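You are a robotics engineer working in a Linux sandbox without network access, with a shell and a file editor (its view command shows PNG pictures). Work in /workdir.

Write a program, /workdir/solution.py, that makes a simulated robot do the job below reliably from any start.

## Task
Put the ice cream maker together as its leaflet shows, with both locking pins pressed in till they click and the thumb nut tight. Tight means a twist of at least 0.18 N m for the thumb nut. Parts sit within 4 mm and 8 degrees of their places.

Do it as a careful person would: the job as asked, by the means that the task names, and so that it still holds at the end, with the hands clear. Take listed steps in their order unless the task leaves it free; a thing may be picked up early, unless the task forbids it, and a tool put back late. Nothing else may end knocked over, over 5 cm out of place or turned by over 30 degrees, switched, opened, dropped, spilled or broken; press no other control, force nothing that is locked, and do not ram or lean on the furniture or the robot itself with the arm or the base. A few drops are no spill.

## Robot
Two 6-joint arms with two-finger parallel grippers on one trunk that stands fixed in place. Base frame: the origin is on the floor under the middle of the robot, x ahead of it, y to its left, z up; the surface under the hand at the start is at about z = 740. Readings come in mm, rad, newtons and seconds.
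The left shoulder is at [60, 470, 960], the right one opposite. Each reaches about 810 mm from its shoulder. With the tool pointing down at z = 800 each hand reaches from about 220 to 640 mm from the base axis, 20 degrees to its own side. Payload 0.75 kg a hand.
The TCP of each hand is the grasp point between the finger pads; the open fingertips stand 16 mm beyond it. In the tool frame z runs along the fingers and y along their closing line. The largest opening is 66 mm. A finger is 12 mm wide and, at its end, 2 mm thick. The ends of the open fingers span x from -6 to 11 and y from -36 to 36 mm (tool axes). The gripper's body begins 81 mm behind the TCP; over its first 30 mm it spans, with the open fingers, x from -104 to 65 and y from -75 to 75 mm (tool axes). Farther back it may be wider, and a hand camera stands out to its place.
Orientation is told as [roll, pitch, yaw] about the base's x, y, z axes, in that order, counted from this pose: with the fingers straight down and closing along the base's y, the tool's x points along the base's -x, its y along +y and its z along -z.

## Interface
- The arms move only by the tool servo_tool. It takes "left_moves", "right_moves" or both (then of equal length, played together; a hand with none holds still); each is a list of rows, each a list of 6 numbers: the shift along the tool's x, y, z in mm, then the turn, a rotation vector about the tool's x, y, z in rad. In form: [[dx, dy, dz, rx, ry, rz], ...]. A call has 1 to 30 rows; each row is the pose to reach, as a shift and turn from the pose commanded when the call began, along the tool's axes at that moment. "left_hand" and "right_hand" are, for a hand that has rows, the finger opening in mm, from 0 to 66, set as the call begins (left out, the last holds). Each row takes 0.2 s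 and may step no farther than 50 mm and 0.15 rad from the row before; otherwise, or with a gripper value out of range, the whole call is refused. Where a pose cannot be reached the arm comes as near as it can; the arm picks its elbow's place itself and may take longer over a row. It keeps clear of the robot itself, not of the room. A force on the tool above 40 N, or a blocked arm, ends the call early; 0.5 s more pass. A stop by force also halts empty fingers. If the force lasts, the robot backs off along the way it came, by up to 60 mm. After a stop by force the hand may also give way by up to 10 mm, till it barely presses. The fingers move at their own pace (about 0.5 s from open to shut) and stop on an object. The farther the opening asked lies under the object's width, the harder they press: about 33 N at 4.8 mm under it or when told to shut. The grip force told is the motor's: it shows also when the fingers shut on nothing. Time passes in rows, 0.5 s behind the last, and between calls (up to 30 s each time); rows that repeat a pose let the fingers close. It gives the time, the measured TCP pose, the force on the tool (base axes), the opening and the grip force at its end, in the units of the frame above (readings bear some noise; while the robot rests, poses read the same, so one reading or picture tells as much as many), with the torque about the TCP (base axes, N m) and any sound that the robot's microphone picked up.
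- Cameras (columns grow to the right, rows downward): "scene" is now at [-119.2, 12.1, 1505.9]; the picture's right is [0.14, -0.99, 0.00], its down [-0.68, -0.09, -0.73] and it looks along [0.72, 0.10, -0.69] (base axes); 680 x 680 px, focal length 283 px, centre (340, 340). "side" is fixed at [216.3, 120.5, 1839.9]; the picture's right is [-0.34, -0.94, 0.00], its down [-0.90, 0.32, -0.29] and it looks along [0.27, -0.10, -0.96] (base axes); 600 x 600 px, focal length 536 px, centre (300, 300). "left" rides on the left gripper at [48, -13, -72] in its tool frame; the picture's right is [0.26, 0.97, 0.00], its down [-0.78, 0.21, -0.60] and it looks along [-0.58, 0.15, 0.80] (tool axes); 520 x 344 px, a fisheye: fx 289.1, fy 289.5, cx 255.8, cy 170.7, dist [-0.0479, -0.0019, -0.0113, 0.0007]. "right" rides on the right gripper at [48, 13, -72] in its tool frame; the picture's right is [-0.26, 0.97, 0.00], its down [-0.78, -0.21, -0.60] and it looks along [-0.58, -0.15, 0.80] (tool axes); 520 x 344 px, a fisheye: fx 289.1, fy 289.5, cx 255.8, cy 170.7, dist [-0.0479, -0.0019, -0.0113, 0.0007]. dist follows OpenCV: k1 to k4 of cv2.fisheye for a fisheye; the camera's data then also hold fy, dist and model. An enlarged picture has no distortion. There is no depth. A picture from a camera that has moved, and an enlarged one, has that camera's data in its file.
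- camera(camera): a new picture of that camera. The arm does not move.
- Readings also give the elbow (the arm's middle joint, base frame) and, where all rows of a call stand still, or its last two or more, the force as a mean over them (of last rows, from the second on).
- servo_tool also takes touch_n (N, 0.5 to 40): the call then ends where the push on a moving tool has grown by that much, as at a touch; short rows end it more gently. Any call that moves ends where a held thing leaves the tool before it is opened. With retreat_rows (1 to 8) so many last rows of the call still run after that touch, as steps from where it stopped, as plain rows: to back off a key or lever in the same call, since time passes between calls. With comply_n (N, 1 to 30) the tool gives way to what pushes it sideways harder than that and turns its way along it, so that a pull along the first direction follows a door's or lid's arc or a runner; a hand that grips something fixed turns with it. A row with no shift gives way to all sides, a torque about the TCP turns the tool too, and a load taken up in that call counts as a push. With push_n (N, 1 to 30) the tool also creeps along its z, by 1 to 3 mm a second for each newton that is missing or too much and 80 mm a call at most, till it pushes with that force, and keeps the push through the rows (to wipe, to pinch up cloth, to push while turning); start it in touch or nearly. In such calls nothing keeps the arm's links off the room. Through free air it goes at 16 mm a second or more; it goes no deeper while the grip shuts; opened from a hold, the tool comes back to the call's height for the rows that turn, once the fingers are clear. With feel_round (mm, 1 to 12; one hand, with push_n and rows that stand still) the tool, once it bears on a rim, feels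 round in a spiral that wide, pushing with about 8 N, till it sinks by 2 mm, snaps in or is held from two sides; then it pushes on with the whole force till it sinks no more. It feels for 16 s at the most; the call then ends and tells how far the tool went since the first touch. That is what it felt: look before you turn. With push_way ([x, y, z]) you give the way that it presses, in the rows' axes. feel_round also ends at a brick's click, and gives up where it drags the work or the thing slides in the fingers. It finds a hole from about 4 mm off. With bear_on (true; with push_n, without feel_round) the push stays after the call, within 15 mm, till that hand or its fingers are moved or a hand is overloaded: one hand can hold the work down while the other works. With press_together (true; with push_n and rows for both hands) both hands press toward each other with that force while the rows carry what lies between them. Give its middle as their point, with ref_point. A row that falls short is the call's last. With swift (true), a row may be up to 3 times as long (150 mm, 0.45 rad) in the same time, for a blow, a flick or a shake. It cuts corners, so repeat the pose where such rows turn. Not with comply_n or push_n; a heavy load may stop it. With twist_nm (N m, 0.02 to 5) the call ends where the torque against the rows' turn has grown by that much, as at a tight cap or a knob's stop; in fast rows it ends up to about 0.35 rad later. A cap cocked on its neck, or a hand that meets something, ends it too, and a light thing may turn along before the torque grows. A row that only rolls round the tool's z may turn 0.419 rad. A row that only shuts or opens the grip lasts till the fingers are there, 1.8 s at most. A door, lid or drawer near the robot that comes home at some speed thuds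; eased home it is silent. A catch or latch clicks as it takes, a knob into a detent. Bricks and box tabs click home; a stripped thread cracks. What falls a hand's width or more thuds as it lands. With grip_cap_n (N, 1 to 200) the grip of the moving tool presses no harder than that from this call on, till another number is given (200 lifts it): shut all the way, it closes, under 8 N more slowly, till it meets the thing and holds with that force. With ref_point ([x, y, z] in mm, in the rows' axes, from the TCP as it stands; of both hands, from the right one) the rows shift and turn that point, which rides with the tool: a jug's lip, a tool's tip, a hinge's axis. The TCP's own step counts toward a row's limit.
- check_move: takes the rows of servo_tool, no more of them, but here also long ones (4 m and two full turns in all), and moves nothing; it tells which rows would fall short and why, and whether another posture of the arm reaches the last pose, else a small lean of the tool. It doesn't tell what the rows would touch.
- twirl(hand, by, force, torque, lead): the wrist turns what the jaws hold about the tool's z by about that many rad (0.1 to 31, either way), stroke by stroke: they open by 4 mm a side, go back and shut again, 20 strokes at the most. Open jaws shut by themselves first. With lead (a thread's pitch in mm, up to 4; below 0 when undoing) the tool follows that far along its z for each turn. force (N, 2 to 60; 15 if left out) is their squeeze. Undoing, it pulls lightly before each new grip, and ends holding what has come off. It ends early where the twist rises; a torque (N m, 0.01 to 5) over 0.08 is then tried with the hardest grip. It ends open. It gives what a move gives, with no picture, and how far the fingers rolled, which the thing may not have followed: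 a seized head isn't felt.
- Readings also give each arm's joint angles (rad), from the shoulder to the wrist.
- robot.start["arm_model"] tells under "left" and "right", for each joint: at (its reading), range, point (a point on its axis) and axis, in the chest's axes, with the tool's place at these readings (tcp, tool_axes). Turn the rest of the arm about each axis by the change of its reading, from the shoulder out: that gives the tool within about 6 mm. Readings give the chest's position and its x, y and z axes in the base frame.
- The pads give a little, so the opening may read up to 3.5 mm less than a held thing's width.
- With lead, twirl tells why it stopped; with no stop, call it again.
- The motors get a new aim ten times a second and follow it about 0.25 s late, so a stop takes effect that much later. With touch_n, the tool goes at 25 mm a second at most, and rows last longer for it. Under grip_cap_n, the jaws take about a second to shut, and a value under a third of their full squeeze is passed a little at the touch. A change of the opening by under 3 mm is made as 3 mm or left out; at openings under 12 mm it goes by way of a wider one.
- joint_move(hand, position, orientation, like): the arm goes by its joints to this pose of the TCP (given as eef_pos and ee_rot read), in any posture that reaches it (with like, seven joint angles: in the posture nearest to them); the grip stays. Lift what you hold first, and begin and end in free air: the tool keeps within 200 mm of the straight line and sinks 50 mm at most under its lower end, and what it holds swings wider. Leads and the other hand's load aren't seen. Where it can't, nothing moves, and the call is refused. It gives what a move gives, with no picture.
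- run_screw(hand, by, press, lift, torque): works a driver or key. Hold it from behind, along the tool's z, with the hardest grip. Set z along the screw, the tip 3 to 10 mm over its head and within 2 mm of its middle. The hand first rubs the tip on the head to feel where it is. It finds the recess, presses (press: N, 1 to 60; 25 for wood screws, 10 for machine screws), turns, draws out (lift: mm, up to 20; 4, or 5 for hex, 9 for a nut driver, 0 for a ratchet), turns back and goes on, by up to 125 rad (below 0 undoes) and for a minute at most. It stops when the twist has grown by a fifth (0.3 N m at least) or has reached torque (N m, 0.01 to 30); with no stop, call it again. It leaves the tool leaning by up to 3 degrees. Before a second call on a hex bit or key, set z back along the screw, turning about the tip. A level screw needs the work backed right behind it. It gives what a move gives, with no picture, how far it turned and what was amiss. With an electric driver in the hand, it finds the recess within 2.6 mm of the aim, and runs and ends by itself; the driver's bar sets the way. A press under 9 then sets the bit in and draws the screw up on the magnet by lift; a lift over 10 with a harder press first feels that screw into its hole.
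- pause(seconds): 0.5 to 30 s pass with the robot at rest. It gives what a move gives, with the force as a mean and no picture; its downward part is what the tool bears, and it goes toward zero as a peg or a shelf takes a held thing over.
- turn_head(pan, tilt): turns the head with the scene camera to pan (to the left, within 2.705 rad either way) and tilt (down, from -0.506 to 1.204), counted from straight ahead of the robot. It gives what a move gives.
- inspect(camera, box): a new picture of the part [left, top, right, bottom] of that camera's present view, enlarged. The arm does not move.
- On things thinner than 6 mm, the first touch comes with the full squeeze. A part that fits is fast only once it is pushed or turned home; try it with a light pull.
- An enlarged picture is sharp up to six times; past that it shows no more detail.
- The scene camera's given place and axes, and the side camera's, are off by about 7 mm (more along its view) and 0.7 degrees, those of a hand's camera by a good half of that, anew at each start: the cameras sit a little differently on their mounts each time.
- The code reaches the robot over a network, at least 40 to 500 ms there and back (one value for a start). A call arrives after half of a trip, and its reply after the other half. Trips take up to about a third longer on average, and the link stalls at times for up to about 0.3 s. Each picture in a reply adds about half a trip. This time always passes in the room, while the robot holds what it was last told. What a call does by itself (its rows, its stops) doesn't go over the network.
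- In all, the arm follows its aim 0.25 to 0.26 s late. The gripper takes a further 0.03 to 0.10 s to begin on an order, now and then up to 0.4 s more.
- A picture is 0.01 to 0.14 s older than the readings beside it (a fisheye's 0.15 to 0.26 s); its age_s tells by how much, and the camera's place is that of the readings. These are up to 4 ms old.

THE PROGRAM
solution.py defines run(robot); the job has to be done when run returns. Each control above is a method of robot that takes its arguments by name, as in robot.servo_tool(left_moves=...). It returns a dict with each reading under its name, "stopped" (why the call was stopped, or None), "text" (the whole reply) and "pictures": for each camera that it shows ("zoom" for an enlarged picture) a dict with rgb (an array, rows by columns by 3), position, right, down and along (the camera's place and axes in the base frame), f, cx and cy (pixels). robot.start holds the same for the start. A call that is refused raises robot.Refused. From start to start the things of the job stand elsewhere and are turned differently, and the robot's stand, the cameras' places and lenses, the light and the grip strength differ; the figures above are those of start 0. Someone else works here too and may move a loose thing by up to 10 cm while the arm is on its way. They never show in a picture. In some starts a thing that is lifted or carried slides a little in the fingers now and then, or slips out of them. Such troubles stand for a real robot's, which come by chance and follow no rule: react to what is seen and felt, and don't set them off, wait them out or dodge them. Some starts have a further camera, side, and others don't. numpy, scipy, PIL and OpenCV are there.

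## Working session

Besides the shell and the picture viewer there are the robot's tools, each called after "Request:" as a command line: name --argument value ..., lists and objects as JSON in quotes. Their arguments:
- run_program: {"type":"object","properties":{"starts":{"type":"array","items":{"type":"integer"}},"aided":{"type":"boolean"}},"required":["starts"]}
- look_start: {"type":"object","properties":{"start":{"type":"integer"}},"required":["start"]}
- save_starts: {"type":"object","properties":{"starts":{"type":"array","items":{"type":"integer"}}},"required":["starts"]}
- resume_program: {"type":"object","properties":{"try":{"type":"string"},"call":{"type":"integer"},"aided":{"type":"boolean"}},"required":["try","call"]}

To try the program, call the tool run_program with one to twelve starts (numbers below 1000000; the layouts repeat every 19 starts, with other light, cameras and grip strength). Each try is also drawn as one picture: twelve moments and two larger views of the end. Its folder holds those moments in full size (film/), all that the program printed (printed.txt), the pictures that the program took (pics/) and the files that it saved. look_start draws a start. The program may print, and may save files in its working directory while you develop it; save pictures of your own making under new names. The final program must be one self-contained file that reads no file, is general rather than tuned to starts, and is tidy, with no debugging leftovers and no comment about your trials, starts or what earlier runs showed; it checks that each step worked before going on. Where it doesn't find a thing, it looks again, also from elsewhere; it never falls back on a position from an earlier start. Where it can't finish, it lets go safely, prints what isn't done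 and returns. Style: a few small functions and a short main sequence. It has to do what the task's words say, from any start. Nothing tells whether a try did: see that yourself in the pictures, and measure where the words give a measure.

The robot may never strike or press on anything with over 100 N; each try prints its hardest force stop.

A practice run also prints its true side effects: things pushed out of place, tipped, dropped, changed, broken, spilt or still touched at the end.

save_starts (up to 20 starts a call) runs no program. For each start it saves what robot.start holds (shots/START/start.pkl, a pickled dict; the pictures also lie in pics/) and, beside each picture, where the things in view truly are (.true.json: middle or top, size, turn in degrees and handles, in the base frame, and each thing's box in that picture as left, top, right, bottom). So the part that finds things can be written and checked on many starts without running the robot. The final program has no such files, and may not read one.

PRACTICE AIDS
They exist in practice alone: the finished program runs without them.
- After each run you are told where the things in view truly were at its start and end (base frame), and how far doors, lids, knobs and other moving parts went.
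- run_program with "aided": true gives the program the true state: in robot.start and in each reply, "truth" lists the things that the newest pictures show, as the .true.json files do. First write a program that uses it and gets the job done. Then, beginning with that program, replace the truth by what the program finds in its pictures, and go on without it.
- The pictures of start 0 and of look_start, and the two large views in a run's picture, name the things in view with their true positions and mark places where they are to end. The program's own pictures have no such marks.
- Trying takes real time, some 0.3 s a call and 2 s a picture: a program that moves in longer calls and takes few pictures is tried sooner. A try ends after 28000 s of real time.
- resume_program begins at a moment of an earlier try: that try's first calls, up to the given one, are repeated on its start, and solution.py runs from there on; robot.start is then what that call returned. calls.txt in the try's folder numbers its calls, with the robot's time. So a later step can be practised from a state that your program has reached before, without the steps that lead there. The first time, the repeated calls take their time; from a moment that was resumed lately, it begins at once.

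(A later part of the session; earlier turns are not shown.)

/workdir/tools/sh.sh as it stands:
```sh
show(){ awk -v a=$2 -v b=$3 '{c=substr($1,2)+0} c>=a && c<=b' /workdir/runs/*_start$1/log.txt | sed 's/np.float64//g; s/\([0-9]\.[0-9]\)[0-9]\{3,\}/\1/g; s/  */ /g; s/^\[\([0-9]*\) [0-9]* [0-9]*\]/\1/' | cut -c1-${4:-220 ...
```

Request:
run_program --starts '[171,190,191,193,195,196,199,200,202,203,204,207]'

```text
start 171: the program ran to its end; ended at 3073 s after 1524 calls; force stops 0; side effects: none; picture: runs/037_start171/film.png
truly, at the start (base frame, mm): ice cream tub middle [461.0, 93.0, 818.0], turned -11.0 degrees; ice pack middle [542.0, 445.0, 808.0], turned 0.0 degrees; ice pack middle [629.0, 429.0, 802.0], turned -45.0 degrees; ice pack middle [541.0, 325.0, 808.0], turned 0.0 degrees; ice pack middle [541.0, 265.0, 808.0], turned 0.0 degrees; cream can middle [413.0, -277.0, 803.0], turned 59.0 degrees; dasher middle [560.0, -254.0, 831.0], turned -89.0 degrees; cream can lid middle [492.0, -122.0, 757.0], turned 22.0 degrees; cross bar middle [345.0, 423.0, 764.0], turned 114.0 degrees; hand crank middle [497.0, -248.0, 775.0], turned -96.0 degrees; locking pin middle [466.0, 381.0, 757.0], turned 26.0 degrees; locking pin middle [494.0, 451.0, 756.0], turned 90.0 degrees; thumb nut middle [451.0, 286.0, 754.0], turned 180.0 degrees; cream can tray middle [494.0, -195.0, 753.0], turned -89.0 degrees
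truly, at the end (base frame, mm): ice cream tub middle [307.0, 18.0, 818.0], turned -3.0 degrees; ice pack middle [269.0, 59.0, 816.0], turned -138.0 degrees; ice pack middle [348.0, 56.0, 816.0], turned -48.0 degrees; ice pack middle [265.0, -20.0, 816.0], turned -48.0 degrees; ice pack middle [343.0, -25.0, 816.0], turned 42.0 degrees; cream can middle [308.0, 17.0, 811.0], turned 81.0 degrees; dasher middle [308.0, 17.0, 843.0], turned -12.0 degrees; cream can lid middle [307.0, 18.0, 873.0], turned 43.0 degrees; cross bar middle [307.0, 17.0, 896.0], turned -3.0 degrees; hand crank middle [280.0, 21.0, 935.0], turned 171.0 degrees; locking pin middle [407.0, 12.0, 895.0], turned 14.0 degrees; locking pin middle [207.0, 23.0, 894.0], turned 166.0 degrees; thumb nut middle [308.0, 17.0, 926.0], turned 80.0 degrees; ice pack tray middle [460.0, 354.0, 755.0], turned -90.0 degrees
PUT ASIDE locking pin
PUT ASIDE locking pin
Trying again: the locking pin does not go in
  at call 512
PUT ASIDE locking pin
Trying again: the locking pin does not go in
  at call 656
PUT ASIDE locking pin
Trying again: the locking pin does not go in
  at call 810
PUT ASIDE locking pin
Trying again: the locking pin does not go in
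  at call 983
PUT ASIDE locking pin
Trying again: the locking pin does not go in
  at call 1098
PUT ASIDE locking pin
Trying again: the right arm stopped: stopped in row 6 (right hand): the held thing left the tool; the commanded pose is now the measured one
  at call 1270
Trying again: the thumb nut is not where it was
  at call 1321
calls 1524 pics 276 clock 3073.10 real 15786

start 190: the program ran to its end; ended at 2374 s after 1216 calls; force stops 0; side effects: none; picture: runs/037_start190/film.png
truly, at the start (base frame, mm): ice cream tub middle [461.0, 93.0, 818.0], turned -11.0 degrees; ice pack middle [542.0, 445.0, 808.0], turned 0.0 degrees; ice pack middle [629.0, 429.0, 802.0], turned -45.0 degrees; ice pack middle [541.0, 325.0, 808.0], turned 0.0 degrees; ice pack middle [541.0, 265.0, 808.0], turned 0.0 degrees; cream can middle [413.0, -277.0, 803.0], turned 59.0 degrees; dasher middle [560.0, -254.0, 831.0], turned -89.0 degrees; cream can lid middle [492.0, -122.0, 757.0], turned 22.0 degrees; cross bar middle [345.0, 423.0, 764.0], turned 114.0 degrees; hand crank middle [497.0, -248.0, 775.0], turned -96.0 degrees; locking pin middle [466.0, 381.0, 757.0], turned 26.0 degrees; locking pin middle [494.0, 451.0, 756.0], turned 90.0 degrees; thumb nut middle [451.0, 286.0, 754.0], turned 180.0 degrees; cream can tray middle [494.0, -195.0, 753.0], turned -89.0 degrees; ice pack tray middle [457.0, 356.0, 755.0], turned -90.0 degrees
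truly, at the end (base frame, mm): ice cream tub middle [303.0, 18.0, 818.0], turned -5.0 degrees; ice pack middle [269.0, 60.0, 816.0], turned -140.0 degrees; ice pack middle [346.0, 52.0, 816.0], turned -51.0 degrees; ice pack middle [260.0, -20.0, 816.0], turned -50.0 degrees; ice pack middle [339.0, -27.0, 816.0], turned 40.0 degrees; cream can middle [303.0, 17.0, 811.0], turned 93.0 degrees; dasher middle [302.0, 16.0, 843.0], turned -15.0 degrees; cream can lid middle [302.0, 17.0, 873.0], turned 45.0 degrees; cross bar middle [302.0, 17.0, 896.0], turned -5.0 degrees; hand crank middle [274.0, 21.0, 935.0], turned 169.0 degrees; locking pin middle [403.0, 8.0, 895.0], turned 51.0 degrees; locking pin middle [204.0, 27.0, 894.0], turned 21.0 degrees; thumb nut middle [302.0, 16.0, 926.0], turned 10.0 degrees; ice pack tray middle [458.0, 355.0, 755.0], turned -90.0 degrees
PUT ASIDE locking pin
Trying again: the locking pin does not go in
  at call 453
PUT ASIDE locking pin
Trying again: the locking pin does not go in
  at call 579
PUT ASIDE locking pin
Trying again: the locking pin does not go in
  at call 773
PUT ASIDE locking pin
Trying again: the locking pin does not go in
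  at call 906
PUT ASIDE locking pin
calls 1216 pics 228 clock 2374.00 real 11878

start 191: the program ran to its end; ended at 1453 s after 727 calls; force stops 0; side effects: none; picture: runs/037_start191/film.png
truly, at the start (base frame, mm): ice cream tub middle [488.0, 39.0, 818.0], turned -166.0 degrees; ice pack middle [592.0, 311.0, 802.0], turned -177.0 degrees; ice pack middle [505.0, 335.0, 808.0], turned 0.0 degrees; ice pack middle [505.0, 275.0, 808.0], turned 0.0 degrees; ice pack middle [505.0, 215.0, 808.0], turned 0.0 degrees; cream can middle [489.0, -190.0, 803.0], turned -94.0 degrees; dasher middle [481.0, -309.0, 831.0], turned -94.0 degrees; cream can lid middle [365.0, -176.0, 757.0], turned -94.0 degrees; cross bar middle [358.0, 400.0, 764.0], turned 59.0 degrees; hand crank middle [375.0, -307.0, 775.0], turned 32.0 degrees; locking pin middle [534.0, 376.0, 756.0], turned 47.0 degrees; locking pin middle [620.0, 393.0, 748.0], turned 49.0 degrees; thumb nut middle [415.0, 235.0, 754.0], turned 180.0 degrees; cream can tray middle [420.0, -245.0, 753.0], turned -94.0 degrees; ice pack tray middle [420.0, 305.0, 755.0], turned -90.0 degrees
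truly, at the end (base frame, mm): ice cream tub middle [327.0, -6.0, 818.0], turned -171.0 degrees; ice pack middle [373.0, -41.0, 816.0], turned -126.0 degrees; ice pack middle [281.0, 28.0, 816.0], turned -126.0 degrees; ice pack middle [360.0, 40.0, 816.0], turned -36.0 degrees; ice pack middle [294.0, -52.0, 816.0], turned -36.0 degrees; cream can middle [327.0, -5.0, 811.0], turned -72.0 degrees; dasher middle [326.0, -5.0, 843.0], turned 2.0 degrees; cream can lid middle [327.0, -5.0, 873.0], turned -86.0 degrees; cross bar middle [327.0, -5.0, 896.0], turned -171.0 degrees; hand crank middle [298.0, -9.0, 935.0], turned -173.0 degrees; locking pin middle [228.0, -22.0, 894.0], turned -163.0 degrees; locking pin middle [426.0, 10.0, 894.0], turned 78.0 degrees; thumb nut middle [326.0, -5.0, 926.0], turned -43.0 degrees; ice pack tray middle [413.0, 304.0, 755.0], turned -89.0 degrees
Trying again: the locking pin is not where it was
  at call 385
PUT ASIDE locking pin
calls 727 pics 159 clock 1452.60 real 6544

start 193: the program ran to its end; ended at 1612 s after 706 calls; force stops 0; side effects: none; picture: runs/037_start193/film.png
truly, at the start (base frame, mm): ice cream tub middle [500.0, 34.0, 818.0], turned 11.0 degrees; ice pack middle [431.0, 318.0, 808.0], turned -105.0 degrees; ice pack middle [496.0, 390.0, 808.0], turned 99.0 degrees; ice pack middle [555.0, 275.0, 808.0], turned 0.0 degrees; ice pack middle [555.0, 215.0, 808.0], turned 0.0 degrees; cream can middle [482.0, -202.0, 803.0], turned 2.0 degrees; dasher middle [646.0, -259.0, 825.0], turned -128.0 degrees; cream can lid middle [385.0, -169.0, 757.0], turned -93.0 degrees; cross bar middle [333.0, 396.0, 760.0], turned -72.0 degrees; hand crank middle [402.0, -316.0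, 775.0], turned 70.0 degrees; locking pin middle [475.0, 322.0, 757.0], turned -123.0 degrees; locking pin middle [609.0, 367.0, 753.0], turned -14.0 degrees; thumb nut middle [438.0, 262.0, 754.0], turned 91.0 degrees; ice pack tray middle [470.0, 305.0, 755.0], turned -90.0 degrees; cream can tray middle [441.0, -237.0, 753.0], turned -93.0 degrees
truly, at the end (base frame, mm): ice cream tub middle [322.0, 0.0, 818.0], turned 10.0 degrees; ice pack middle [354.0, 46.0, 816.0], turned 143.0 degrees; ice pack middle [274.0, 32.0, 816.0], turned 55.0 degrees; ice pack middle [368.0, -35.0, 816.0], turned 55.0 degrees; ice pack middle [290.0, -46.0, 816.0], turned -35.0 degrees; cream can middle [322.0, 0.0, 811.0], turned 30.0 degrees; dasher middle [321.0, 1.0, 843.0], turned 177.0 degrees; cream can lid middle [322.0, 0.0, 873.0], turned -89.0 degrees; cross bar middle [321.0, 0.0, 896.0], turned -170.0 degrees; hand crank middle [293.0, -1.0, 935.0], turned -176.0 degrees; locking pin middle [421.0, 16.0, 894.0], turned 89.0 degrees; locking pin middle [223.0, -17.0, 895.0], turned 58.0 degrees; thumb nut middle [321.0, 1.0, 926.0], turned -66.0 degrees
PUT ASIDE locking pin
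calls 706 pics 154 clock 1611.60 real 7437

start 195: the program ran to its end; ended at 1797 s after 861 calls; force stops 0; side effects: none; picture: runs/037_start195/film.png
truly, at the start (base frame, mm): ice cream tub middle [509.0, 84.0, 818.0], turned -91.0 degrees; ice pack middle [506.0, 441.0, 808.0], turned -3.0 degrees; ice pack middle [593.0, 391.0, 802.0], turned 31.0 degrees; ice pack middle [498.0, 321.0, 808.0], turned -3.0 degrees; ice pack middle [495.0, 261.0, 808.0], turned -3.0 degrees; cream can middle [511.0, -144.0, 803.0], turned -94.0 degrees; dasher middle [503.0, -264.0, 831.0], turned -94.0 degrees; cream can lid middle [370.0, -131.0, 757.0], turned 137.0 degrees; cross bar middle [320.0, 397.0, 765.0], turned -109.0 degrees; hand crank middle [397.0, -261.0, 775.0], turned -15.0 degrees; locking pin middle [397.0, 398.0, 756.0], turned -144.0 degrees; locking pin middle [439.0, 386.0, 756.0], turned -71.0 degrees; thumb nut middle [325.0, 221.0, 751.0], turned -111.0 degrees; cream can tray middle [442.0, -199.0, 753.0], turned -94.0 degrees; ice pack tray middle [415.0, 356.0, 755.0], turned -93.0 degrees
truly, at the end (base frame, mm): ice cream tub middle [307.0, 15.0, 818.0], turned -53.0 degrees; ice pack middle [252.0, 21.0, 816.0], turned -98.0 degrees; ice pack middle [300.0, -42.0, 816.0], turned -8.0 degrees; ice pack middle [315.0, 69.0, 816.0], turned -8.0 degrees; ice pack middle [363.0, 7.0, 816.0], turned 82.0 degrees; cream can middle [307.0, 16.0, 811.0], turned -62.0 degrees; dasher middle [307.0, 16.0, 843.0], turned -60.0 degrees; cream can lid middle [307.0, 16.0, 873.0], turned 74.0 degrees; cross bar middle [307.0, 16.0, 896.0], turned -53.0 degrees; hand crank middle [323.0, -7.0, 935.0], turned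 -56.0 degrees; locking pin middle [367.0, -65.0, 894.0], turned 91.0 degrees; locking pin middle [247.0, 95.0, 894.0], turned 55.0 degrees; thumb nut middle [307.0, 16.0, 926.0], turned 133.0 degrees; ice pack tray middle [416.0, 356.0, 755.0], turned -93.0 degrees
Trying again: the left arm stopped: stopped in row 25 (left hand): the held thing left the tool; the commanded pose is now the measured one
  at call 40
Trying again: the locking pin does not go in
  at call 464
PUT ASIDE locking pin
PUT ASIDE locking pin
calls 861 pics 184 clock 1796.70 real 8140

start 196: the program ran to its end; ended at 2025 s after 809 calls; force stops 0; side effects: none; picture: runs/037_start196/film.png
truly, at the start (base frame, mm): ice cream tub middle [518.0, 45.0, 818.0], turned -1.0 degrees; ice pack middle [651.0, 363.0, 802.0], turned -19.0 degrees; ice pack middle [641.0, 305.0, 802.0], turned 9.0 degrees; ice pack middle [555.0, 275.0, 808.0], turned 0.0 degrees; ice pack middle [555.0, 215.0, 808.0], turned 0.0 degrees; cream can middle [535.0, -185.0, 803.0], turned -90.0 degrees; dasher middle [648.0, -318.0, 825.0], turned -124.0 degrees; cream can lid middle [398.0, -161.0, 757.0], turned -25.0 degrees; cross bar middle [354.0, 399.0, 764.0], turned 73.0 degrees; hand crank middle [409.0, -334.0, 775.0], turned 47.0 degrees; locking pin middle [505.0, 321.0, 756.0], turned -46.0 degrees; locking pin middle [448.0, 402.0, 757.0], turned -1.0 degrees; thumb nut middle [493.0, 229.0, 754.0], turned 3.0 degrees; cream can tray middle [470.0, -245.0, 753.0], turned -90.0 degrees
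truly, at the end (base frame, mm): ice cream tub middle [311.0, 4.0, 818.0], turned 0.0 degrees; ice pack middle [349.0, 43.0, 816.0], turned 135.0 degrees; ice pack middle [351.0, -37.0, 816.0], turned 45.0 degrees; ice pack middle [272.0, 42.0, 816.0], turned -135.0 degrees; ice pack middle [270.0, -36.0, 816.0], turned -45.0 degrees; cream can middle [311.0, 3.0, 811.0], turned -60.0 degrees; dasher middle [311.0, 3.0, 843.0], turned -8.0 degrees; cream can lid middle [310.0, 3.0, 873.0], turned -11.0 degrees; cross bar middle [310.0, 3.0, 896.0], turned 0.0 degrees; hand crank middle [283.0, 6.0, 935.0], turned 172.0 degrees; locking pin middle [211.0, 4.0, 894.0], turned 123.0 degrees; locking pin middle [411.0, 4.0, 894.0], turned -18.0 degrees; thumb nut middle [311.0, 3.0, 926.0], turned -125.0 degrees
PUT ASIDE ice pack
PUT ASIDE locking pin
PUT ASIDE locking pin
calls 809 pics 163 clock 2024.80 real 9138

start 199: the program ran to its end; ended at 1468 s after 733 calls; force stops 0; side effects: none; picture: runs/037_start199/film.png
truly, at the start (base frame, mm): ice cream tub middle [424.0, -16.0, 818.0], turned -91.0 degrees; ice pack middle [386.0, 349.0, 808.0], turned -94.0 degrees; ice pack middle [605.0, 312.0, 802.0], turned -33.0 degrees; ice pack middle [505.0, 225.0, 808.0], turned 0.0 degrees; ice pack middle [440.0, 194.0, 808.0], turned 65.0 degrees; cream can middle [450.0, -286.0, 803.0], turned 174.0 degrees; dasher middle [452.0, -370.0, 831.0], turned -96.0 degrees; cream can lid middle [342.0, -232.0, 757.0], turned -96.0 degrees; cross bar middle [279.0, 313.0, 756.0], turned 90.0 degrees; hand crank middle [311.0, -309.0, 775.0], turned -33.0 degrees; locking pin middle [343.0, 291.0, 756.0], turned -149.0 degrees; locking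 pin middle [448.0, 271.0, 757.0], turned 119.0 degrees; thumb nut middle [391.0, 185.0, 754.0], turned 86.0 degrees; cream can tray middle [394.0, -303.0, 753.0], turned -96.0 degrees; ice pack tray middle [420.0, 255.0, 755.0], turned -90.0 degrees
truly, at the end (base frame, mm): ice cream tub middle [329.0, -6.0, 818.0], turned -100.0 degrees; ice pack middle [377.0, 26.0, 816.0], turned -55.0 degrees; ice pack middle [283.0, -39.0, 816.0], turned -55.0 degrees; ice pack middle [362.0, -53.0, 816.0], turned 35.0 degrees; ice pack middle [296.0, 40.0, 816.0], turned 35.0 degrees; cream can middle [330.0, -5.0, 811.0], turned -148.0 degrees; dasher middle [331.0, -4.0, 843.0], turned -113.0 degrees; cream can lid middle [330.0, -4.0, 873.0], turned -80.0 degrees; cross bar middle [330.0, -5.0, 896.0], turned -100.0 degrees; hand crank middle [322.0, -32.0, 935.0], turned -108.0 degrees; locking pin middle [347.0, 93.0, 894.0], turned 58.0 degrees; locking pin middle [312.0, -104.0, 894.0], turned 120.0 degrees; thumb nut middle [331.0, -4.0, 926.0], turned -111.0 degrees; cream can tray middle [394.0, -303.0, 753.0], turned -96.0 degrees
PUT ASIDE locking pin
calls 733 pics 152 clock 1468.00 real 6745

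start 200: the program ran to its end; ended at 1530 s after 741 calls; force stops 0; side effects: none; picture: runs/037_start200/film.png
truly, at the start (base frame, mm): ice cream tub middle [526.0, 28.0, 818.0], turned 84.0 degrees; ice pack middle [657.0, 342.0, 802.0], turned 166.0 degrees; ice pack middle [553.0, 332.0, 808.0], turned -5.0 degrees; ice pack middle [547.0, 272.0, 808.0], turned -5.0 degrees; ice pack middle [542.0, 213.0, 808.0], turned -5.0 degrees; cream can middle [505.0, -211.0, 803.0], turned -79.0 degrees; dasher middle [497.0, -306.0, 831.0], turned -86.0 degrees; cream can lid middle [363.0, -190.0, 757.0], turned -86.0 degrees; cross bar middle [377.0, 416.0, 763.0], turned -100.0 degrees; hand crank middle [409.0, -301.0, 775.0], turned -48.0 degrees; locking pin middle [512.0, 375.0, 756.0], turned 68.0 degrees; locking pin middle [438.0, 330.0, 756.0], turned 2.0 degrees; thumb nut middle [482.0, 261.0, 754.0], turned 147.0 degrees; cream can tray middle [428.0, -251.0, 753.0], turned -86.0 degrees; ice pack tray middle [466.0, 310.0, 755.0], turned -95.0 degrees
truly, at the end (base frame, mm): ice cream tub middle [313.0, -5.0, 818.0], turned 38.0 degrees; ice pack middle [370.0, -13.0, 816.0], turned -97.0 degrees; ice pack middle [319.0, 50.0, 816.0], turned -7.0 degrees; ice pack middle [307.0, -61.0, 816.0], turned -7.0 degrees; ice pack middle [258.0, 1.0, 816.0], turned -97.0 degrees; cream can middle [313.0, -6.0, 811.0], turned -44.0 degrees; dasher middle [313.0, -7.0, 843.0], turned 31.0 degrees; cream can lid middle [314.0, -6.0, 873.0], turned -66.0 degrees; cross bar middle [314.0, -6.0, 896.0], turned -142.0 degrees; hand crank middle [290.0, -23.0, 935.0], turned -146.0 degrees; locking pin middle [234.0, -68.0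, 895.0], turned 102.0 degrees; locking pin middle [391.0, 56.0, 894.0], turned 55.0 degrees; thumb nut middle [313.0, -7.0, 926.0], turned -78.0 degrees
Trying again: the right arm stopped: stopped in row 27 (right hand): the held thing left the tool; the commanded pose is now the measured one
  at call 38
PUT ASIDE ice pack
PUT ASIDE locking pin
calls 741 pics 156 clock 1529.90 real 6862

start 202: the program ran to its end; ended at 1381 s after 688 calls; force stops 0; side effects: none; picture: runs/037_start202/film.png
truly, at the start (base frame, mm): ice cream tub middle [444.0, 79.0, 818.0], turned 2.0 degrees; ice pack middle [640.0, 445.0, 802.0], turned -122.0 degrees; ice pack middle [483.0, 382.0, 808.0], turned 179.0 degrees; ice pack middle [542.0, 312.0, 808.0], turned 1.0 degrees; ice pack middle [543.0, 252.0, 808.0], turned 1.0 degrees; cream can middle [557.0, -148.0, 803.0], turned -90.0 degrees; dasher middle [413.0, -285.0, 831.0], turned -180.0 degrees; cream can lid middle [454.0, -123.0, 757.0], turned 26.0 degrees; cross bar middle [358.0, 370.0, 765.0], turned -99.0 degrees; hand crank middle [488.0, -242.0, 775.0], turned 110.0 degrees; locking pin middle [483.0, 428.0, 756.0], turned 30.0 degrees; locking pin middle [630.0, 353.0, 748.0], turned 145.0 degrees; thumb nut middle [426.0, 304.0, 754.0], turned -22.0 degrees; ice pack tray middle [456.0, 340.0, 755.0], turned -89.0 degrees; cream can tray middle [492.0, -208.0, 753.0], turned -90.0 degrees
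truly, at the end (base frame, mm): ice cream tub middle [314.0, 13.0, 818.0], turned 8.0 degrees; ice pack middle [359.0, -22.0, 816.0], turned -127.0 degrees; ice pack middle [269.0, 47.0, 816.0], turned 53.0 degrees; ice pack middle [348.0, 59.0, 816.0], turned -37.0 degrees; ice pack middle [281.0, -31.0, 816.0], turned -37.0 degrees; cream can middle [314.0, 14.0, 811.0], turned -71.0 degrees; dasher middle [313.0, 14.0, 843.0], turned -178.0 degrees; cream can lid middle [314.0, 14.0, 873.0], turned 52.0 degrees; cross bar middle [314.0, 13.0, 896.0], turned -172.0 degrees; hand crank middle [285.0, 11.0, 935.0], turned -174.0 degrees; locking pin middle [413.0, 27.0, 894.0], turned 86.0 degrees; locking pin middle [215.0, 0.0, 894.0], turned 57.0 degrees; thumb nut middle [313.0, 14.0, 926.0], turned 108.0 degrees; ice pack tray middle [454.0, 340.0, 755.0], turned -89.0 degrees
PUT ASIDE locking pin
calls 688 pics 150 clock 1380.80 real 6422

start 203: the program ran to its end; ended at 1466 s after 681 calls; force stops 0; side effects: none; picture: runs/037_start203/film.png
truly, at the start (base frame, mm): ice cream tub middle [489.0, 35.0, 818.0], turned 169.0 degrees; ice pack middle [383.0, 360.0, 808.0], turned 51.0 degrees; ice pack middle [445.0, 307.0, 808.0], turned -76.0 degrees; ice pack middle [505.0, 275.0, 808.0], turned 0.0 degrees; ice pack middle [365.0, 202.0, 808.0], turned 140.0 degrees; cream can middle [457.0, -196.0, 803.0], turned -95.0 degrees; dasher middle [594.0, -232.0, 825.0], turned -65.0 degrees; cream can lid middle [353.0, -156.0, 757.0], turned -36.0 degrees; cross bar middle [294.0, 377.0, 762.0], turned -88.0 degrees; hand crank middle [336.0, -330.0, 775.0], turned -15.0 degrees; locking pin middle [595.0, 317.0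, 749.0], turned 138.0 degrees; locking pin middle [454.0, 389.0, 756.0], turned -150.0 degrees; thumb nut middle [394.0, 277.0, 754.0], turned 87.0 degrees; cream can tray middle [387.0, -250.0, 753.0], turned -95.0 degrees; ice pack tray middle [420.0, 305.0, 755.0], turned -90.0 degrees
truly, at the end (base frame, mm): ice cream tub middle [327.0, 5.0, 818.0], turned 171.0 degrees; ice pack middle [371.0, 36.0, 816.0], turned -54.0 degrees; ice pack middle [293.0, 48.0, 816.0], turned -144.0 degrees; ice pack middle [281.0, -31.0, 816.0], turned -54.0 degrees; ice pack middle [359.0, -42.0, 816.0], turned 36.0 degrees; cream can middle [327.0, 4.0, 811.0], turned -77.0 degrees; dasher middle [326.0, 4.0, 843.0], turned -15.0 degrees; cream can lid middle [326.0, 4.0, 873.0], turned -32.0 degrees; cross bar middle [326.0, 4.0, 896.0], turned 171.0 degrees; hand crank middle [298.0, 9.0, 935.0], turned 168.0 degrees; locking pin middle [426.0, -10.0, 894.0], turned 126.0 degrees; locking pin middle [228.0, 19.0, 894.0], turned 44.0 degrees; thumb nut middle [326.0, 4.0, 926.0], turned -138.0 degrees; ice pack tray middle [420.0, 305.0, 755.0], turned -90.0 degrees
PUT ASIDE locking pin
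calls 681 pics 149 clock 1465.90 real 6704

start 204: the program ran to its end; ended at 2753 s after 1460 calls; force stops 0; side effects: none; picture: runs/037_start204/film.png
truly, at the start (base frame, mm): ice cream tub middle [444.0, -13.0, 818.0], turned -81.0 degrees; ice pack middle [465.0, 280.0, 808.0], turned -89.0 degrees; ice pack middle [403.0, 291.0, 808.0], turned -177.0 degrees; ice pack middle [505.0, 225.0, 808.0], turned 0.0 degrees; ice pack middle [505.0, 165.0, 808.0], turned 0.0 degrees; cream can middle [458.0, -240.0, 803.0], turned -93.0 degrees; dasher middle [579.0, -333.0, 825.0], turned -80.0 degrees; cream can lid middle [301.0, -385.0, 757.0], turned 84.0 degrees; cross bar middle [335.0, 255.0, 765.0], turned -90.0 degrees; hand crank middle [348.0, -320.0, 775.0], turned 171.0 degrees; locking pin middle [399.0, 342.0, 756.0], turned -144.0 degrees; locking pin middle [585.0, 338.0, 748.0], turned -84.0 degrees; thumb nut middle [281.0, 119.0, 751.0], turned 148.0 degrees; ice pack tray middle [420.0, 255.0, 755.0], turned -90.0 degrees; cream can tray middle [390.0, -297.0, 753.0], turned -93.0 degrees; ice cream maker leaflet middle [727.0, 47.0, 873.0], turned -81.0 degrees
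truly, at the end (base frame, mm): ice cream tub middle [407.0, 9.0, 818.0], turned -72.0 degrees; ice pack middle [421.0, 193.0, 808.0], turned -90.0 degrees; ice pack middle [432.0, 60.0, 816.0], turned 153.0 degrees; ice pack middle [357.0, 35.0, 816.0], turned -117.0 degrees; ice pack middle [457.0, -18.0, 816.0], turned 63.0 degrees; cream can middle [406.0, 8.0, 811.0], turned -15.0 degrees; dasher middle [579.0, -333.0, 825.0], turned -80.0 degrees; cream can lid middle [301.0, -385.0, 757.0], turned 84.0 degrees; cross bar middle [335.0, 255.0, 765.0], turned -90.0 degrees; hand crank middle [348.0, -320.0, 775.0], turned 171.0 degrees; locking pin middle [454.0, 364.0, 756.0], turned -67.0 degrees; locking pin middle [585.0, 338.0, 748.0], turned -84.0 degrees; thumb nut middle [280.0, 118.0, 751.0], turned 150.0 degrees; cream can tray middle [390.0, -297.0, 753.0], turned -93.0 degrees
PUT ASIDE ice pack
PUT ASIDE ice pack
PUT ASIDE ice pack
PUT ASIDE ice pack
PUT ASIDE ice pack
PUT ASIDE ice pack
Trying again: the ice pack could not be taken
  at call 292
PUT ASIDE ice pack
PUT ASIDE ice pack
PUT ASIDE ice pack
PUT ASIDE ice pack
PUT ASIDE ice pack
PUT ASIDE ice pack
Trying again: the ice pack could not be taken
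  at call 421
PUT ASIDE ice pack
PUT ASIDE ice pack
PUT ASIDE ice pack
PUT ASIDE ice pack
PUT ASIDE ice pack
PUT ASIDE ice pack
Trying again: the ice pack could not be taken
  at call 549
PUT ASIDE ice pack
PUT ASIDE ice pack
PUT ASIDE ice pack
PUT ASIDE ice pack
PUT ASIDE ice pack
PUT ASIDE ice pack
Trying again: the ice pack could not be taken
  at call 677
PUT ASIDE ice pack
PUT ASIDE ice pack
PUT ASIDE ice pack
PUT ASIDE ice pack
PUT ASIDE ice pack
PUT ASIDE ice pack
Trying again: the ice pack could not be taken
  at call 805
PUT ASIDE ice pack
PUT ASIDE ice pack
PUT ASIDE ice pack
PUT ASIDE ice pack
PUT ASIDE ice pack
PUT ASIDE ice pack
Trying again: the ice pack could not be taken
  at call 935
PUT ASIDE ice pack
PUT ASIDE ice pack
PUT ASIDE ice pack
PUT ASIDE ice pack
PUT ASIDE ice pack
PUT ASIDE ice pack
Trying again: the ice pack could not be taken
  at call 1066
PUT ASIDE ice pack
PUT ASIDE ice pack
PUT ASIDE ice pack
PUT ASIDE ice pack
PUT ASIDE ice pack
PUT ASIDE ice pack
Trying again: the ice pack could not be taken
  at call 1196
PUT ASIDE ice pack
PUT ASIDE ice pack
PUT ASIDE ice pack
PUT ASIDE ice pack
PUT ASIDE ice pack
PUT ASIDE ice pack
Trying again: the ice pack could not be taken
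  at call 1325
PUT ASIDE ice pack
PUT ASIDE ice pack
PUT ASIDE ice pack
PUT ASIDE ice pack
PUT ASIDE ice pack
PUT ASIDE ice pack
Trying again: the ice pack could not be taken
  at call 1454
Not fitted: ice pack, dasher, lid, cross bar, locking pin, crank, thumb nut
calls 1460 pics 203 clock 2751.20 real 9293

start 207: the program ran to its end; ended at 1514 s after 702 calls; force stops 0; side effects: none; picture: runs/037_start207/film.png
truly, at the start (base frame, mm): ice cream tub middle [399.0, 23.0, 818.0], turned 18.0 degrees; ice pack middle [461.0, 405.0, 808.0], turned -105.0 degrees; ice pack middle [596.0, 331.0, 802.0], turned 52.0 degrees; ice pack middle [505.0, 275.0, 808.0], turned 0.0 degrees; ice pack middle [505.0, 215.0, 808.0], turned 0.0 degrees; cream can middle [588.0, -269.0, 797.0], turned 138.0 degrees; dasher middle [483.0, -304.0, 831.0], turned -90.0 degrees; cream can lid middle [359.0, -179.0, 757.0], turned -90.0 degrees; cross bar middle [335.0, 305.0, 765.0], turned -90.0 degrees; hand crank middle [394.0, -295.0, 775.0], turned 90.0 degrees; locking pin middle [218.0, 372.0, 751.0], turned -161.0 degrees; locking pin middle [438.0, 296.0, 756.0], turned 150.0 degrees; thumb nut middle [415.0, 235.0, 754.0], turned 180.0 degrees; ice pack tray middle [420.0, 305.0, 755.0], turned -90.0 degrees; cream can tray middle [418.0, -244.0, 753.0], turned -90.0 degrees
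truly, at the end (base frame, mm): ice cream tub middle [323.0, -4.0, 818.0], turned 16.0 degrees; ice pack middle [273.0, 23.0, 816.0], turned -118.0 degrees; ice pack middle [372.0, -31.0, 816.0], turned 62.0 degrees; ice pack middle [351.0, 46.0, 816.0], turned -29.0 degrees; ice pack middle [297.0, -54.0, 816.0], turned -28.0 degrees; cream can middle [323.0, -3.0, 811.0], turned 171.0 degrees; dasher middle [323.0, -4.0, 843.0], turned 11.0 degrees; cream can lid middle [323.0, -4.0, 873.0], turned -79.0 degrees; cross bar middle [324.0, -4.0, 896.0], turned -164.0 degrees; hand crank middle [295.0, -12.0, 935.0], turned -165.0 degrees; locking pin middle [227.0, -32.0, 894.0], turned 131.0 degrees; locking pin middle [419.0, 25.0, 895.0], turned 96.0 degrees; thumb nut middle [323.0, -4.0, 926.0], turned -40.0 degrees
PUT ASIDE locking pin
calls 702 pics 152 clock 1513.70 real 6917
```

```bash
cd /workdir; . tools/sh.sh; show 204 150 215 230 | grep -v " move \| pic "; show 204 28 50 200 | grep -v " move "
```

```text
153 LOOK ice pack [ 1.3 0.8 132.6 0.5 -0.2 -0.8] base [415.8 7.1 739.8 -0. 0. 107.8] hand [ -33.4 -1. -120.3 24.5 1. 178.1] 
156 LOOK ice pack [ 0.4 -0. 77.3 0.1 0.5 -0.1] base [415.7 7. 739.8 -0. 0. 107.8] hand [ -33.3 -1.2 -120.3 24.2 1.2 178.1] 
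156 AIM ice pack (75, 1.2) [ 0.4 -0. 77.3 0.1 0.5 -0.1]
161 SINK ice pack (63,) True [-0.7 -0.7 62.2 -0.2 0.1 -0.1]
166 SINK ice pack (-4, 4) False [-2.8 0.4 0. 0.1 0.7 -0.2]
170 LOOK ice pack [-0.7 -1. 0.2 -0.1 -0.1 -0.2] base [415.7 7. 739.8 -0. 0. 107.7] hand 
170 SEATED ice pack [-0.7 -1. 0.2 -0.1 -0.1 -0.2]
170 CHECKPOINT 4_170 call 170
170 plan left ice pack [476. 278. 746.] cost 10.06 w 20 36 pitch 24 q [-0.3 0.4 1.7 -0.5 1. 1.6] [-1.1 0.8 1.1 0.3 1. -0.7] 1.3s
170 plan left ice pack [476. 278. 746.] cost 0.38 w 20 36 pitch 0 q [-0.4 0.5 1.6 0. 1.1 -2. ] [-0.6 0.5 1.5 0. 1.1 -2.2] 0.1s
172 SIGHT ice pack tilt 0 
174 SIGHT ice pack tilt 0 
177 grip left 0 19.20 33.00 [0.8, -1.6, -1.0]
178 PUT ASIDE ice pack
189 SINK ice pack (-4, 4) False [ 2.6 3.1 -0.9 0.5 -0.5 -0.1]
191 plan left ice pack [430. 193. 746.] cost 10.19 w 20 36 pitch 24 q [-0.5 0.4 1.8 -0.5 0.9 1.4] [-1.1 0.8 1.1 0.3 1. -0.7] 1.1s
191 plan left ice pack [430. 193. 746.] cost 0.37 w 20 36 pitch 0 q [-0.6 0.5 1.5 0. 1.1 -2.2] [-0.6 0.5 1.5 0. 1.1 -2.2] 0.1s
193 SIGHT ice pack tilt 1 
195 SIGHT ice pack tilt 0 
197 grip left 0 19.20 33.30 [7.1, -4.7, 2.4]
198 PUT ASIDE ice pack
210 SINK ice pack (-4, 4) False [ 2.8 2.9 -1. 0.4 -0.6 0.1]
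212 plan left ice pack [431. 193. 746.] cost 10.20 w 20 36 pitch 24 q [-0.5 0.4 1.8 -0.5 0.9 1.4] [-1.1 0.8 1.1 0.3 1. -0.7] 1.4s
212 plan left ice pack [431. 193. 746.] cost 0.37 w 20 36 pitch 0 q [-0.6 0.5 1.5 0. 1.1 -2.2] [-0.6 0.5 1.5 0. 1.1 -2.2] 0.1s
214 SIGHT ice pack tilt 0 
29 pic 14 right f339 tub 0.85 [-1.5 -0.4 -1.2 -0. 0.1 -0.1]
29 pic 14 right f339 tray 0.66 [ 0.7 -0.5 0.6 0. -0.1 0. ]
31 pic 15 scene f1169 tray 0.75 [-0. 0. 0. -0. 0. -0.]
31 detect can 5 3.16 [ 468. -242. 802.] tilt 0 4.1s
31 pic 11 right f339 can 0.65 [ 1.9 2.2 4.8 0.2 -0.2 -0. ]
31 pic 12 right f339 can 0.82 [-1.6 -1.7 -4.3 0.1 -0.1 -0.1]
31 pic 13 right f339 can 0.96 [-0.5 -0.1 -0.3 0. 0.1 -0. ]
31 pic 14 right f339 can 0.79 [ 0.6 -0.8 0.9 0.4 0.1 -0. ]
31 pic 15 scene f1169 can 0.66 [ 0. -0.6 -0.1 0.1 -0. 0. ]
31 detect lid 5 3.29 [ 311. -387. 756.] tilt 0 3.4s
31 pic 11 right f339 lid 0.95 [ 0.2 -0.1 -0.9 0. -0. -0. ]
31 pic 12 right f339 lid 0.33 [ 0. -0. 0. -0. -0. -0.]
31 pic 13 right f339 lid 0.72 [-0.2 0.1 -1. 0. -0. 0. ]
31 pic 14 right f339 lid 0.86 [ 0.7 -0.3 0.7 0. -0. -0.1]
31 pic 15 scene f1169 lid 0.77 [-0.2 0. 1.3 0. -0. 0. ]
31 detect crank 5 3.80 [ 357. -321. 775.] tilt 0 5.7s
31 pic 11 right f339 crank 0.88 [-0.3 -0.6 -1.4 -0. 0. -0.2]
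31 pic 12 right f339 crank 0.92 [ 0.6 2. 8.2 0.1 -0.2 0.2]
31 pic 13 right f339 crank 0.91 [-0.6 0.9 -1.9 0. -0. -0. ]
31 pic 14 right f339 crank 0.90 [-0.2 -0.9 0.1 0. -0. -0.1]
31 pic 15 scene f1169 crank 0.92 [ 0.4 -0.5 -4.7 -0. 0.3 -0.2]
31 detect dasher 5 2.60 [ 586. -335. 827.] tilt 0 9.1s
31 pic 11 right f339 dasher 0.82 [ 0.3 -0.1 0.2 -0. 0. -0.3]
31 pic 12 right f339 dasher 0.85 [-0.8 0.3 0.8 -0.1 0.1 -0.7]
31 pic 13 right f339 dasher 0.79 [-0.8 -0.8 -0.8 0. -0. 0.6]
31 pic 14 right f339 dasher 0.84 [ 0.4 -0.3 -0.8 -0. -0. 0.1]
31 pic 15 scene f1169 dasher 0.83 [-0.3 -0.1 -1. -0. -0. 0.3]
31 CHECKPOINT 0_31 call 31
31 plan left tub [453. -15. 740.] cost 0.43 w 47.50 65.50 pitch 8 q [-0.8 0.6 1.2 -0.1 1.2 0.7] [-0.8 0.5 1.5 -0.1 1.1 0.6] 0.2s
31 plan right tub [453. -15. 740.] cost 0.51 w 47.50 65.50 pitch 8 q [ 0.7 0.7 1.1 0.1 1.3 -1.1] [ 0.8 0.5 1.3 0.1 1.2 -1. ] 0.2s
33 pic 16 left f488 tub 0.69 [ 0.6 0.5 0.4 -0. 0.2 0.1]
33 SIGHT tub tilt 0 
35 pic 17 left f484 tub 0.65 [-0.3 0.3 0.1 0. 0.1 0. ]
35 SIGHT tub tilt 0 
39 grip left 0 47.90 32.90 [10.2, -9.4, 6.1]
44 pic 18 left f488 tub 0.73 [-1.3 -8. 0.1 -0. 0.1 5.6]
44 pic 19 scene f1621 tub 0.85 [-0.4 0. -0.1 0.1 -0. 0.1]
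44 plan right can [ 466. -242. 746.] cost 1.19 w 2.40 18.40 pitch 16 q [ 0.6 0.4 1.7 -0.3 1.1 1.9] [ 0.9 0.7 1.1 -0.2 1.1 0.7] 1.0s
47 pic 20 right f602 tray 0.83 [ 1.3 0.5 0.9 0.1 -0.3 0.2]
47 pic 20 right f602 can 0.92 [-0.7 -1.1 -0.1 0.5 0.7 0. ]
47 SIGHT can tilt 1 
49 pic 21 right f474 tray 0.88 [ 0.4 0.3 0.2 -0. -0. 0.2]
49 pic 21 right f474 can 0.93 [ 0.2 -0.6 -0.1 -0.1 -0. 0. ]
49 SIGHT can tilt 1 
```

```bash
cd /workdir; . tools/sh.sh; show 190 335 455 200 | grep -v " pic "
```

```text
335 SIGHT locking pin tilt 88 
336 move left 2 [489. 448. 791.] err [-1.3 -1. 0.3] w 17.60
337 SIGHT locking pin tilt 90 
338 move left 4 [488. 449. 770.] err [ 0.2 -1.1 0.4] w 17.60
339 grip left 0 7.10 33.10 [-10.7, 1.7, 1.3]
340 move left 4 [485. 449. 811.] err [-3.1 0.4 -6.7] w 7.10
340 PUT ASIDE locking pin
341 move left 19 [391. 334. 816.] err [ 2.6 -1.9 1.5] w 7.10
342 move left 3 [388. 335. 792.] err [-0.5 -0.4 3.2] w 7.10
343 move left 1 [390. 336. 792.] err [1.4 0.6 2.4] w 7.10
344 move left 1 [390. 335. 789.] err [ 0.8 -0.3 2.3] w 7.10
345 move left 1 [389. 336. 785.] err [0.7 0.3 1.7] w 7.10
346 move left 1 [389. 336. 781.] err [0.5 0.4 0.4] w 7.10
347 move left 1 [389. 335. 779.] err [ 0.7 -0.1 1.8] w 7.10
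348 move left 1 [389. 336. 776.] err [0.3 0.6 1.6] w 7.10
349 move left 1 [389. 335. 773.] err [0.1 0.2 1.7] w 7.10
350 move left 1 [390. 335. 770.] err [1.7 0.2 1.6] w 7.10
351 move left 1 [391. 335. 769.] err [2.3 0. 3.8] w 7.10
352 move left 1 [392. 334. 767.] err [ 2.9 -1.2 4.8] w 7.10
352 SINK locking pin (-4, 4) False [-1.8 2.6 -2. 0.2 -0.5 -0.5]
353 move left 1 [392. 334. 767.] err [-0. 0. 0.1] w 17.00
354 move left 5 [393. 346. 813.] err [-1.9 1. -3.2] w 17.00
354 plan left locking pin [461. 391. 756.] cost 15.54 w 20.40 25.40 pitch 60 q [-0.3 1. 1.1 0.1 1.7 -2.3] [-0.6 0.7 1.4 -1.2 1.1 -1.2] 3.6s
354 plan left locking pin [390. 321. 757.] cost 3.94 w 20.40 30.40 pitch 60 q [-0.1 0.4 2.3 -1.2 0.5 2.3] [-1.6 0.5 1.7 1.1 1.3 1. ] 12.1s
356 move left 31 [373. 381. 811.] err [ 0.7 1.1 -0.5] w 30.00
357 SIGHT locking pin tilt 90 
358 move left 3 [378. 367. 789.] err [ 0.6 -0.2 1.7] w 30.00
359 SIGHT locking pin tilt 87 
360 move left 4 [381. 356. 768.] err [ 0.3 -0.7 -0.4] w 30.00
361 grip left 0 19.50 33.00 [-2.0, 0.7, 0.4]
362 move left 5 [379. 356. 816.] err [-2.2 -0.3 -1.1] w 19.50
364 move left 45 [201. 26. 959.] err [-0.1 1.4 1.7] w 19.50
366 LOOK locking pin [ 1.1 0.5 52. 1.5 -0.1 0.1] base [ -0.8 0.1 147.2 -0.4 -0.1 -0.3] hand [ 24. 0.1 -27.5 1. -59.7 0.5] 
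367 move left 3 [202. 24. 937.] err [ 0.7 -0.2 -2.7] w 19.50
369 LOOK locking pin [-0.3 2. 29.6 -0.3 0.2 -0.1] base [ -0.6 0. 147.5 -0.4 -0.1 -0.3] hand [ 24. 0.1 -27.6 1.1 -59.7 0.5] 
370 move left 1 [201. 26. 936.] err [ 0.1 0.9 -2.2] w 19.50
371 move left 1 [201. 25. 936.] err [ 0.5 0.1 -1.3] w 19.50
371 AIM locking pin (30.7, 0.8) [-0.4 -0. 29.4 0.1 -0.1 0.2]
372 move left 1 [201. 25. 934.] err [ 0.2 -0.2 0.5] w 19.50
373 move left 1 [202. 25. 932.] err [1.1 0.4 1.5] w 19.50
374 move left 1 [201. 26. 928.] err [0.4 0.7 0.2] w 19.50
374 SINK locking pin (22.7,) True [-0.4 -0.8 20.5 -0.1 -0. 0.2]
375 move left 1 [201. 25. 928.] err [0.9 0.5 1.2] w 19.50
376 move left 1 [200. 25. 927.] err [ 0.5 -0.1 0.7] w 19.50
376 AIM locking pin (19, 0.8) [-0.6 0.2 19.8 0.2 0.1 -0. ]
377 move left 1 [200. 24. 926.] err [-0.1 -0.7 2.1] w 19.50
378 move left 1 [200. 24. 922.] err [ 0.3 -0.4 0.8] w 19.50
379 move left 1 [200. 24. 922.] err [ 0.4 -0.7 3.4] w 19.50
380 move left 1 [201. 24. 922.] err [ 0.9 -0.7 6.3] w 19.50
380 SINK locking pin (12.8,) False [-1.2 1. 14.1 0.5 0.4 -0.1]
381 move left 1 [201. 24. 922.] err [ 1.9 -0.2 4.9] w 19.50
382 move left 1 [201. 24. 922.] err [ 0.6 -2.4 5. ] w 19.50
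383 move left 1 [200. 25. 921.] err [ 2.9 -2.1 4.5] w 19.50
384 move left 1 [200. 25. 921.] err [ 1.9 -0.9 4.9] w 19.50
385 move left 1 [200. 25. 921.] err [ 2.4 -3.1 4.9] w 19.50
386 move left 1 [199. 26. 922.] err [ 3.4 -0.8 5.2] w 19.50
387 move left 1 [199. 26. 922.] err [ 1. -0.9 4.9] w 19.50
388 move left 1 [199. 26. 922.] err [ 2.7 -1.6 4.8] w 19.50
388 RUB locking pin (12.8, 1.2) False [ 0.3 -0.7 14.1 0.5 0.8 0.1]
389 move left 1 [200. 25. 924.] err [-0.4 0.2 -4.6] w 19.50
391 LOOK locking pin [ 1.8 1.2 16.5 -0.5 -0.5 -0. ] base [311.3 18. 739.7 -0. -0.2 176.1] hand [ 24.2 0.1 -27.2 1. -60.3 0.4] 
392 move left 1 [200. 24. 925.] err [ 0.4 -0.1 -1.4] w 19.50
392 AIM locking pin (19, 0.8) [-0.4 0.2 17.6 0.1 -0.1 -0.1]
393 move left 1 [200. 24. 923.] err [ 0.2 -0.2 0.7] w 19.50
394 move left 1 [200. 24. 922.] err [ 0.1 -0.3 3.1] w 19.50
395 move left 1 [200. 24. 922.] err [ 0.2 -0.2 6.1] w 19.50
395 SINK locking pin (12.8,) False [-0.3 0.6 14.7 0.6 0.2 0.1]
396 move left 1 [200. 24. 922.] err [-0.2 1. 5. ] w 19.50
397 move left 1 [200. 24. 922.] err [-0. -2.7 4.8] w 19.50
398 move left 1 [199. 24. 922.] err [ 1.9 -0.6 5.1] w 19.50
399 move left 1 [201. 24. 922.] err [-0.4 -1.5 4.7] w 19.50
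400 move left 1 [199. 26. 922.] err [ 1.4 -1.7 4.9] w 19.50
401 move left 1 [199. 24. 922.] err [0.6 0.6 5. ] w 19.50
402 move left 1 [200. 24. 922.] err [-1.2 -3.1 4.8] w 19.50
403 move left 1 [199. 25. 922.] err [ 2.1 -2. 5. ] w 19.50
403 RUB locking pin (12.8, 2) False [ 0.1 0.4 14.3 0.7 0.8 -0. ]
404 move left 1 [199. 24. 926.] err [-0.6 -0.3 -2.4] w 19.50
406 LOOK locking pin [ 2. 2.1 18.5 -0.5 -0.8 -0.1] base [311.2 17.9 739.7 -0. -0.2 176.2] hand [ 24.4 -0. -26.7 0.8 -61.2 0.4] 
407 move left 1 [200. 24. 928.] err [ 0.3 -0.2 1.8] w 19.50
407 AIM locking pin (19, 0.8) [-0.1 0.4 20.7 0.3 -0.3 0.2]
408 move left 1 [199. 24. 928.] err [-0.2 -0.3 2.8] w 19.50
409 move left 1 [199. 24. 924.] err [-0.5 -0.1 1.8] w 19.50
410 move left 1 [199. 24. 922.] err [-0.7 -0.1 3. ] w 19.50
411 move left 1 [200. 24. 922.] err [ 0.3 -0.4 5.8] w 19.50
411 SINK locking pin (12.8,) False [-0.7 0.7 14.6 0.5 0.5 -0.2]
412 move left 1 [200. 24. 922.] err [-1.5 0.3 4.9] w 19.50
413 move left 1 [200. 25. 922.] err [ 2. -2.7 4.8] w 19.50
414 move left 1 [199. 23. 922.] err [1.5 0.9 5. ] w 19.50
415 move left 1 [199. 24. 922.] err [-1.8 -2.5 4.9] w 19.50
416 move left 1 [199. 26. 922.] err [ 2.5 -1. 4.9] w 19.50
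417 move left 1 [199. 24. 922.] err [-1.5 0.5 5.2] w 19.50
418 move left 1 [199. 26. 921.] err [-0.5 -2.9 4.7] w 19.50
419 move left 1 [198. 25. 921.] err [1.3 0.9 5. ] w 19.50
419 RUB locking pin (12.8, 2.8) False [ 1. -0.3 14.3 -0. 0.4 0.2]
420 move left 1 [199. 24. 926.] err [-1. -0.4 -2.1] w 19.50
422 LOOK locking pin [ 2.4 2.6 19.1 -0.3 -0.7 -0.1] base [311.3 17.9 739.7 -0.1 -0.2 176.2] hand [ 24.5 -0.1 -26.3 0.7 -61.9 0.3] 
423 move left 1 [200. 24. 928.] err [ 0. -0.6 2.3] w 19.50
424 move left 1 [200. 25. 927.] err [0.1 0.1 0.6] w 19.50
424 AIM locking pin (19, 0.8) [-0.3 -0. 19.6 0.1 0.2 -0. ]
425 move left 1 [199. 24. 924.] err [-0.9 -0.4 0.8] w 19.50
426 move left 1 [199. 25. 922.] err [-0.5 0.1 1.2] w 19.50
427 move left 1 [200. 24. 922.] err [ 0.4 -0.5 4.1] w 19.50
428 move left 1 [201. 24. 921.] err [ 1.2 -0.4 6.8] w 19.50
428 SINK locking pin (12.8,) False [-1.5 0.6 14.5 0.4 0.5 0.1]
429 move left 1 [202. 24. 921.] err [-0.4 -2.3 4.8] w 19.50
430 move left 1 [200. 26. 921.] err [ 5.5 -0.8 4.9] w 19.50
431 move left 1 [200. 24. 921.] err [1. 2.2 5.2] w 19.50
432 move left 1 [199. 28. 921.] err [ 1. -1. 4.8] w 19.50
433 move left 1 [198. 25. 921.] err [4. 3.2 5.1] w 19.50
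434 move left 1 [199. 23. 921.] err [-2.1 0.4 4.7] w 19.50
435 move left 1 [199. 25. 921.] err [ 3.1 -1.8 5. ] w 19.50
436 move left 1 [199. 23. 921.] err [0.8 2.7 5.1] w 19.50
436 RUB locking pin (12.8, 3.6) False [ 0.6 1.3 14.5 -0.2 0.5 0.3]
437 move left 1 [199. 24. 925.] err [-0.4 -0.2 -2.7] w 19.50
439 LOOK locking pin [ 2.7 2.2 18. -0.3 -1.9 -0.3] base [311.2 17.8 739.7 -0. -0.2 176.3] hand [ 24.9 -0.1 -25. 0.7 -64. 0.3] 
440 move left 2 [200. 23. 926.] err [-0.1 -1. 0.6] w 19.50
441 move left 1 [200. 24. 926.] err [ 0.1 -0.1 1. ] w 19.50
441 AIM locking pin (19, 0.8) [-0.2 0.2 20.1 0.2 0.1 0.1]
442 move left 1 [200. 25. 925.] err [0.6 0.9 1.2] w 19.50
443 move left 1 [200. 25. 921.] err [0.1 0.4 1. ] w 19.50
444 move left 1 [201. 24. 921.] err [ 0.8 -0.7 3.2] w 19.50
445 move left 1 [201. 24. 921.] err [ 0.8 -0.6 6.2] w 19.50
445 SINK locking pin (12.8,) False [-1.1 1. 14.3 0.6 0.3 -0.2]
446 move left 1 [201. 24. 921.] err [-0.2 0.5 5. ] w 19.50
447 move left 1 [200. 24. 920.] err [ 1.4 -3.2 4.8] w 19.50
448 move left 1 [199. 25. 921.] err [2.5 1. 4.9] w 19.50
449 move left 1 [200. 25. 920.] err [-1. -1. 4.8] w 19.30
450 move left 1 [200. 25. 920.] err [ 3.5 -1.9 4.9] w 19.30
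451 move left 1 [200. 24. 920.] err [1.1 1. 4.8] w 19.30
452 move left 1 [199. 26. 921.] err [-0. -1.9 5.2] w 19.30
453 move left 1 [199. 25. 921.] err [3. 0.9 5. ] w 19.30
453 RUB locking pin (12.8, 2.4) False [ 0.8 -0.9 14.4 0.3 0.4 0.1]
453 Trouble: the locking pin does not go in
453 CHECKPOINT trouble_453 call 453
455 grip left 0 19.30 33.30 [1.7, 1.6, 1.1]
```

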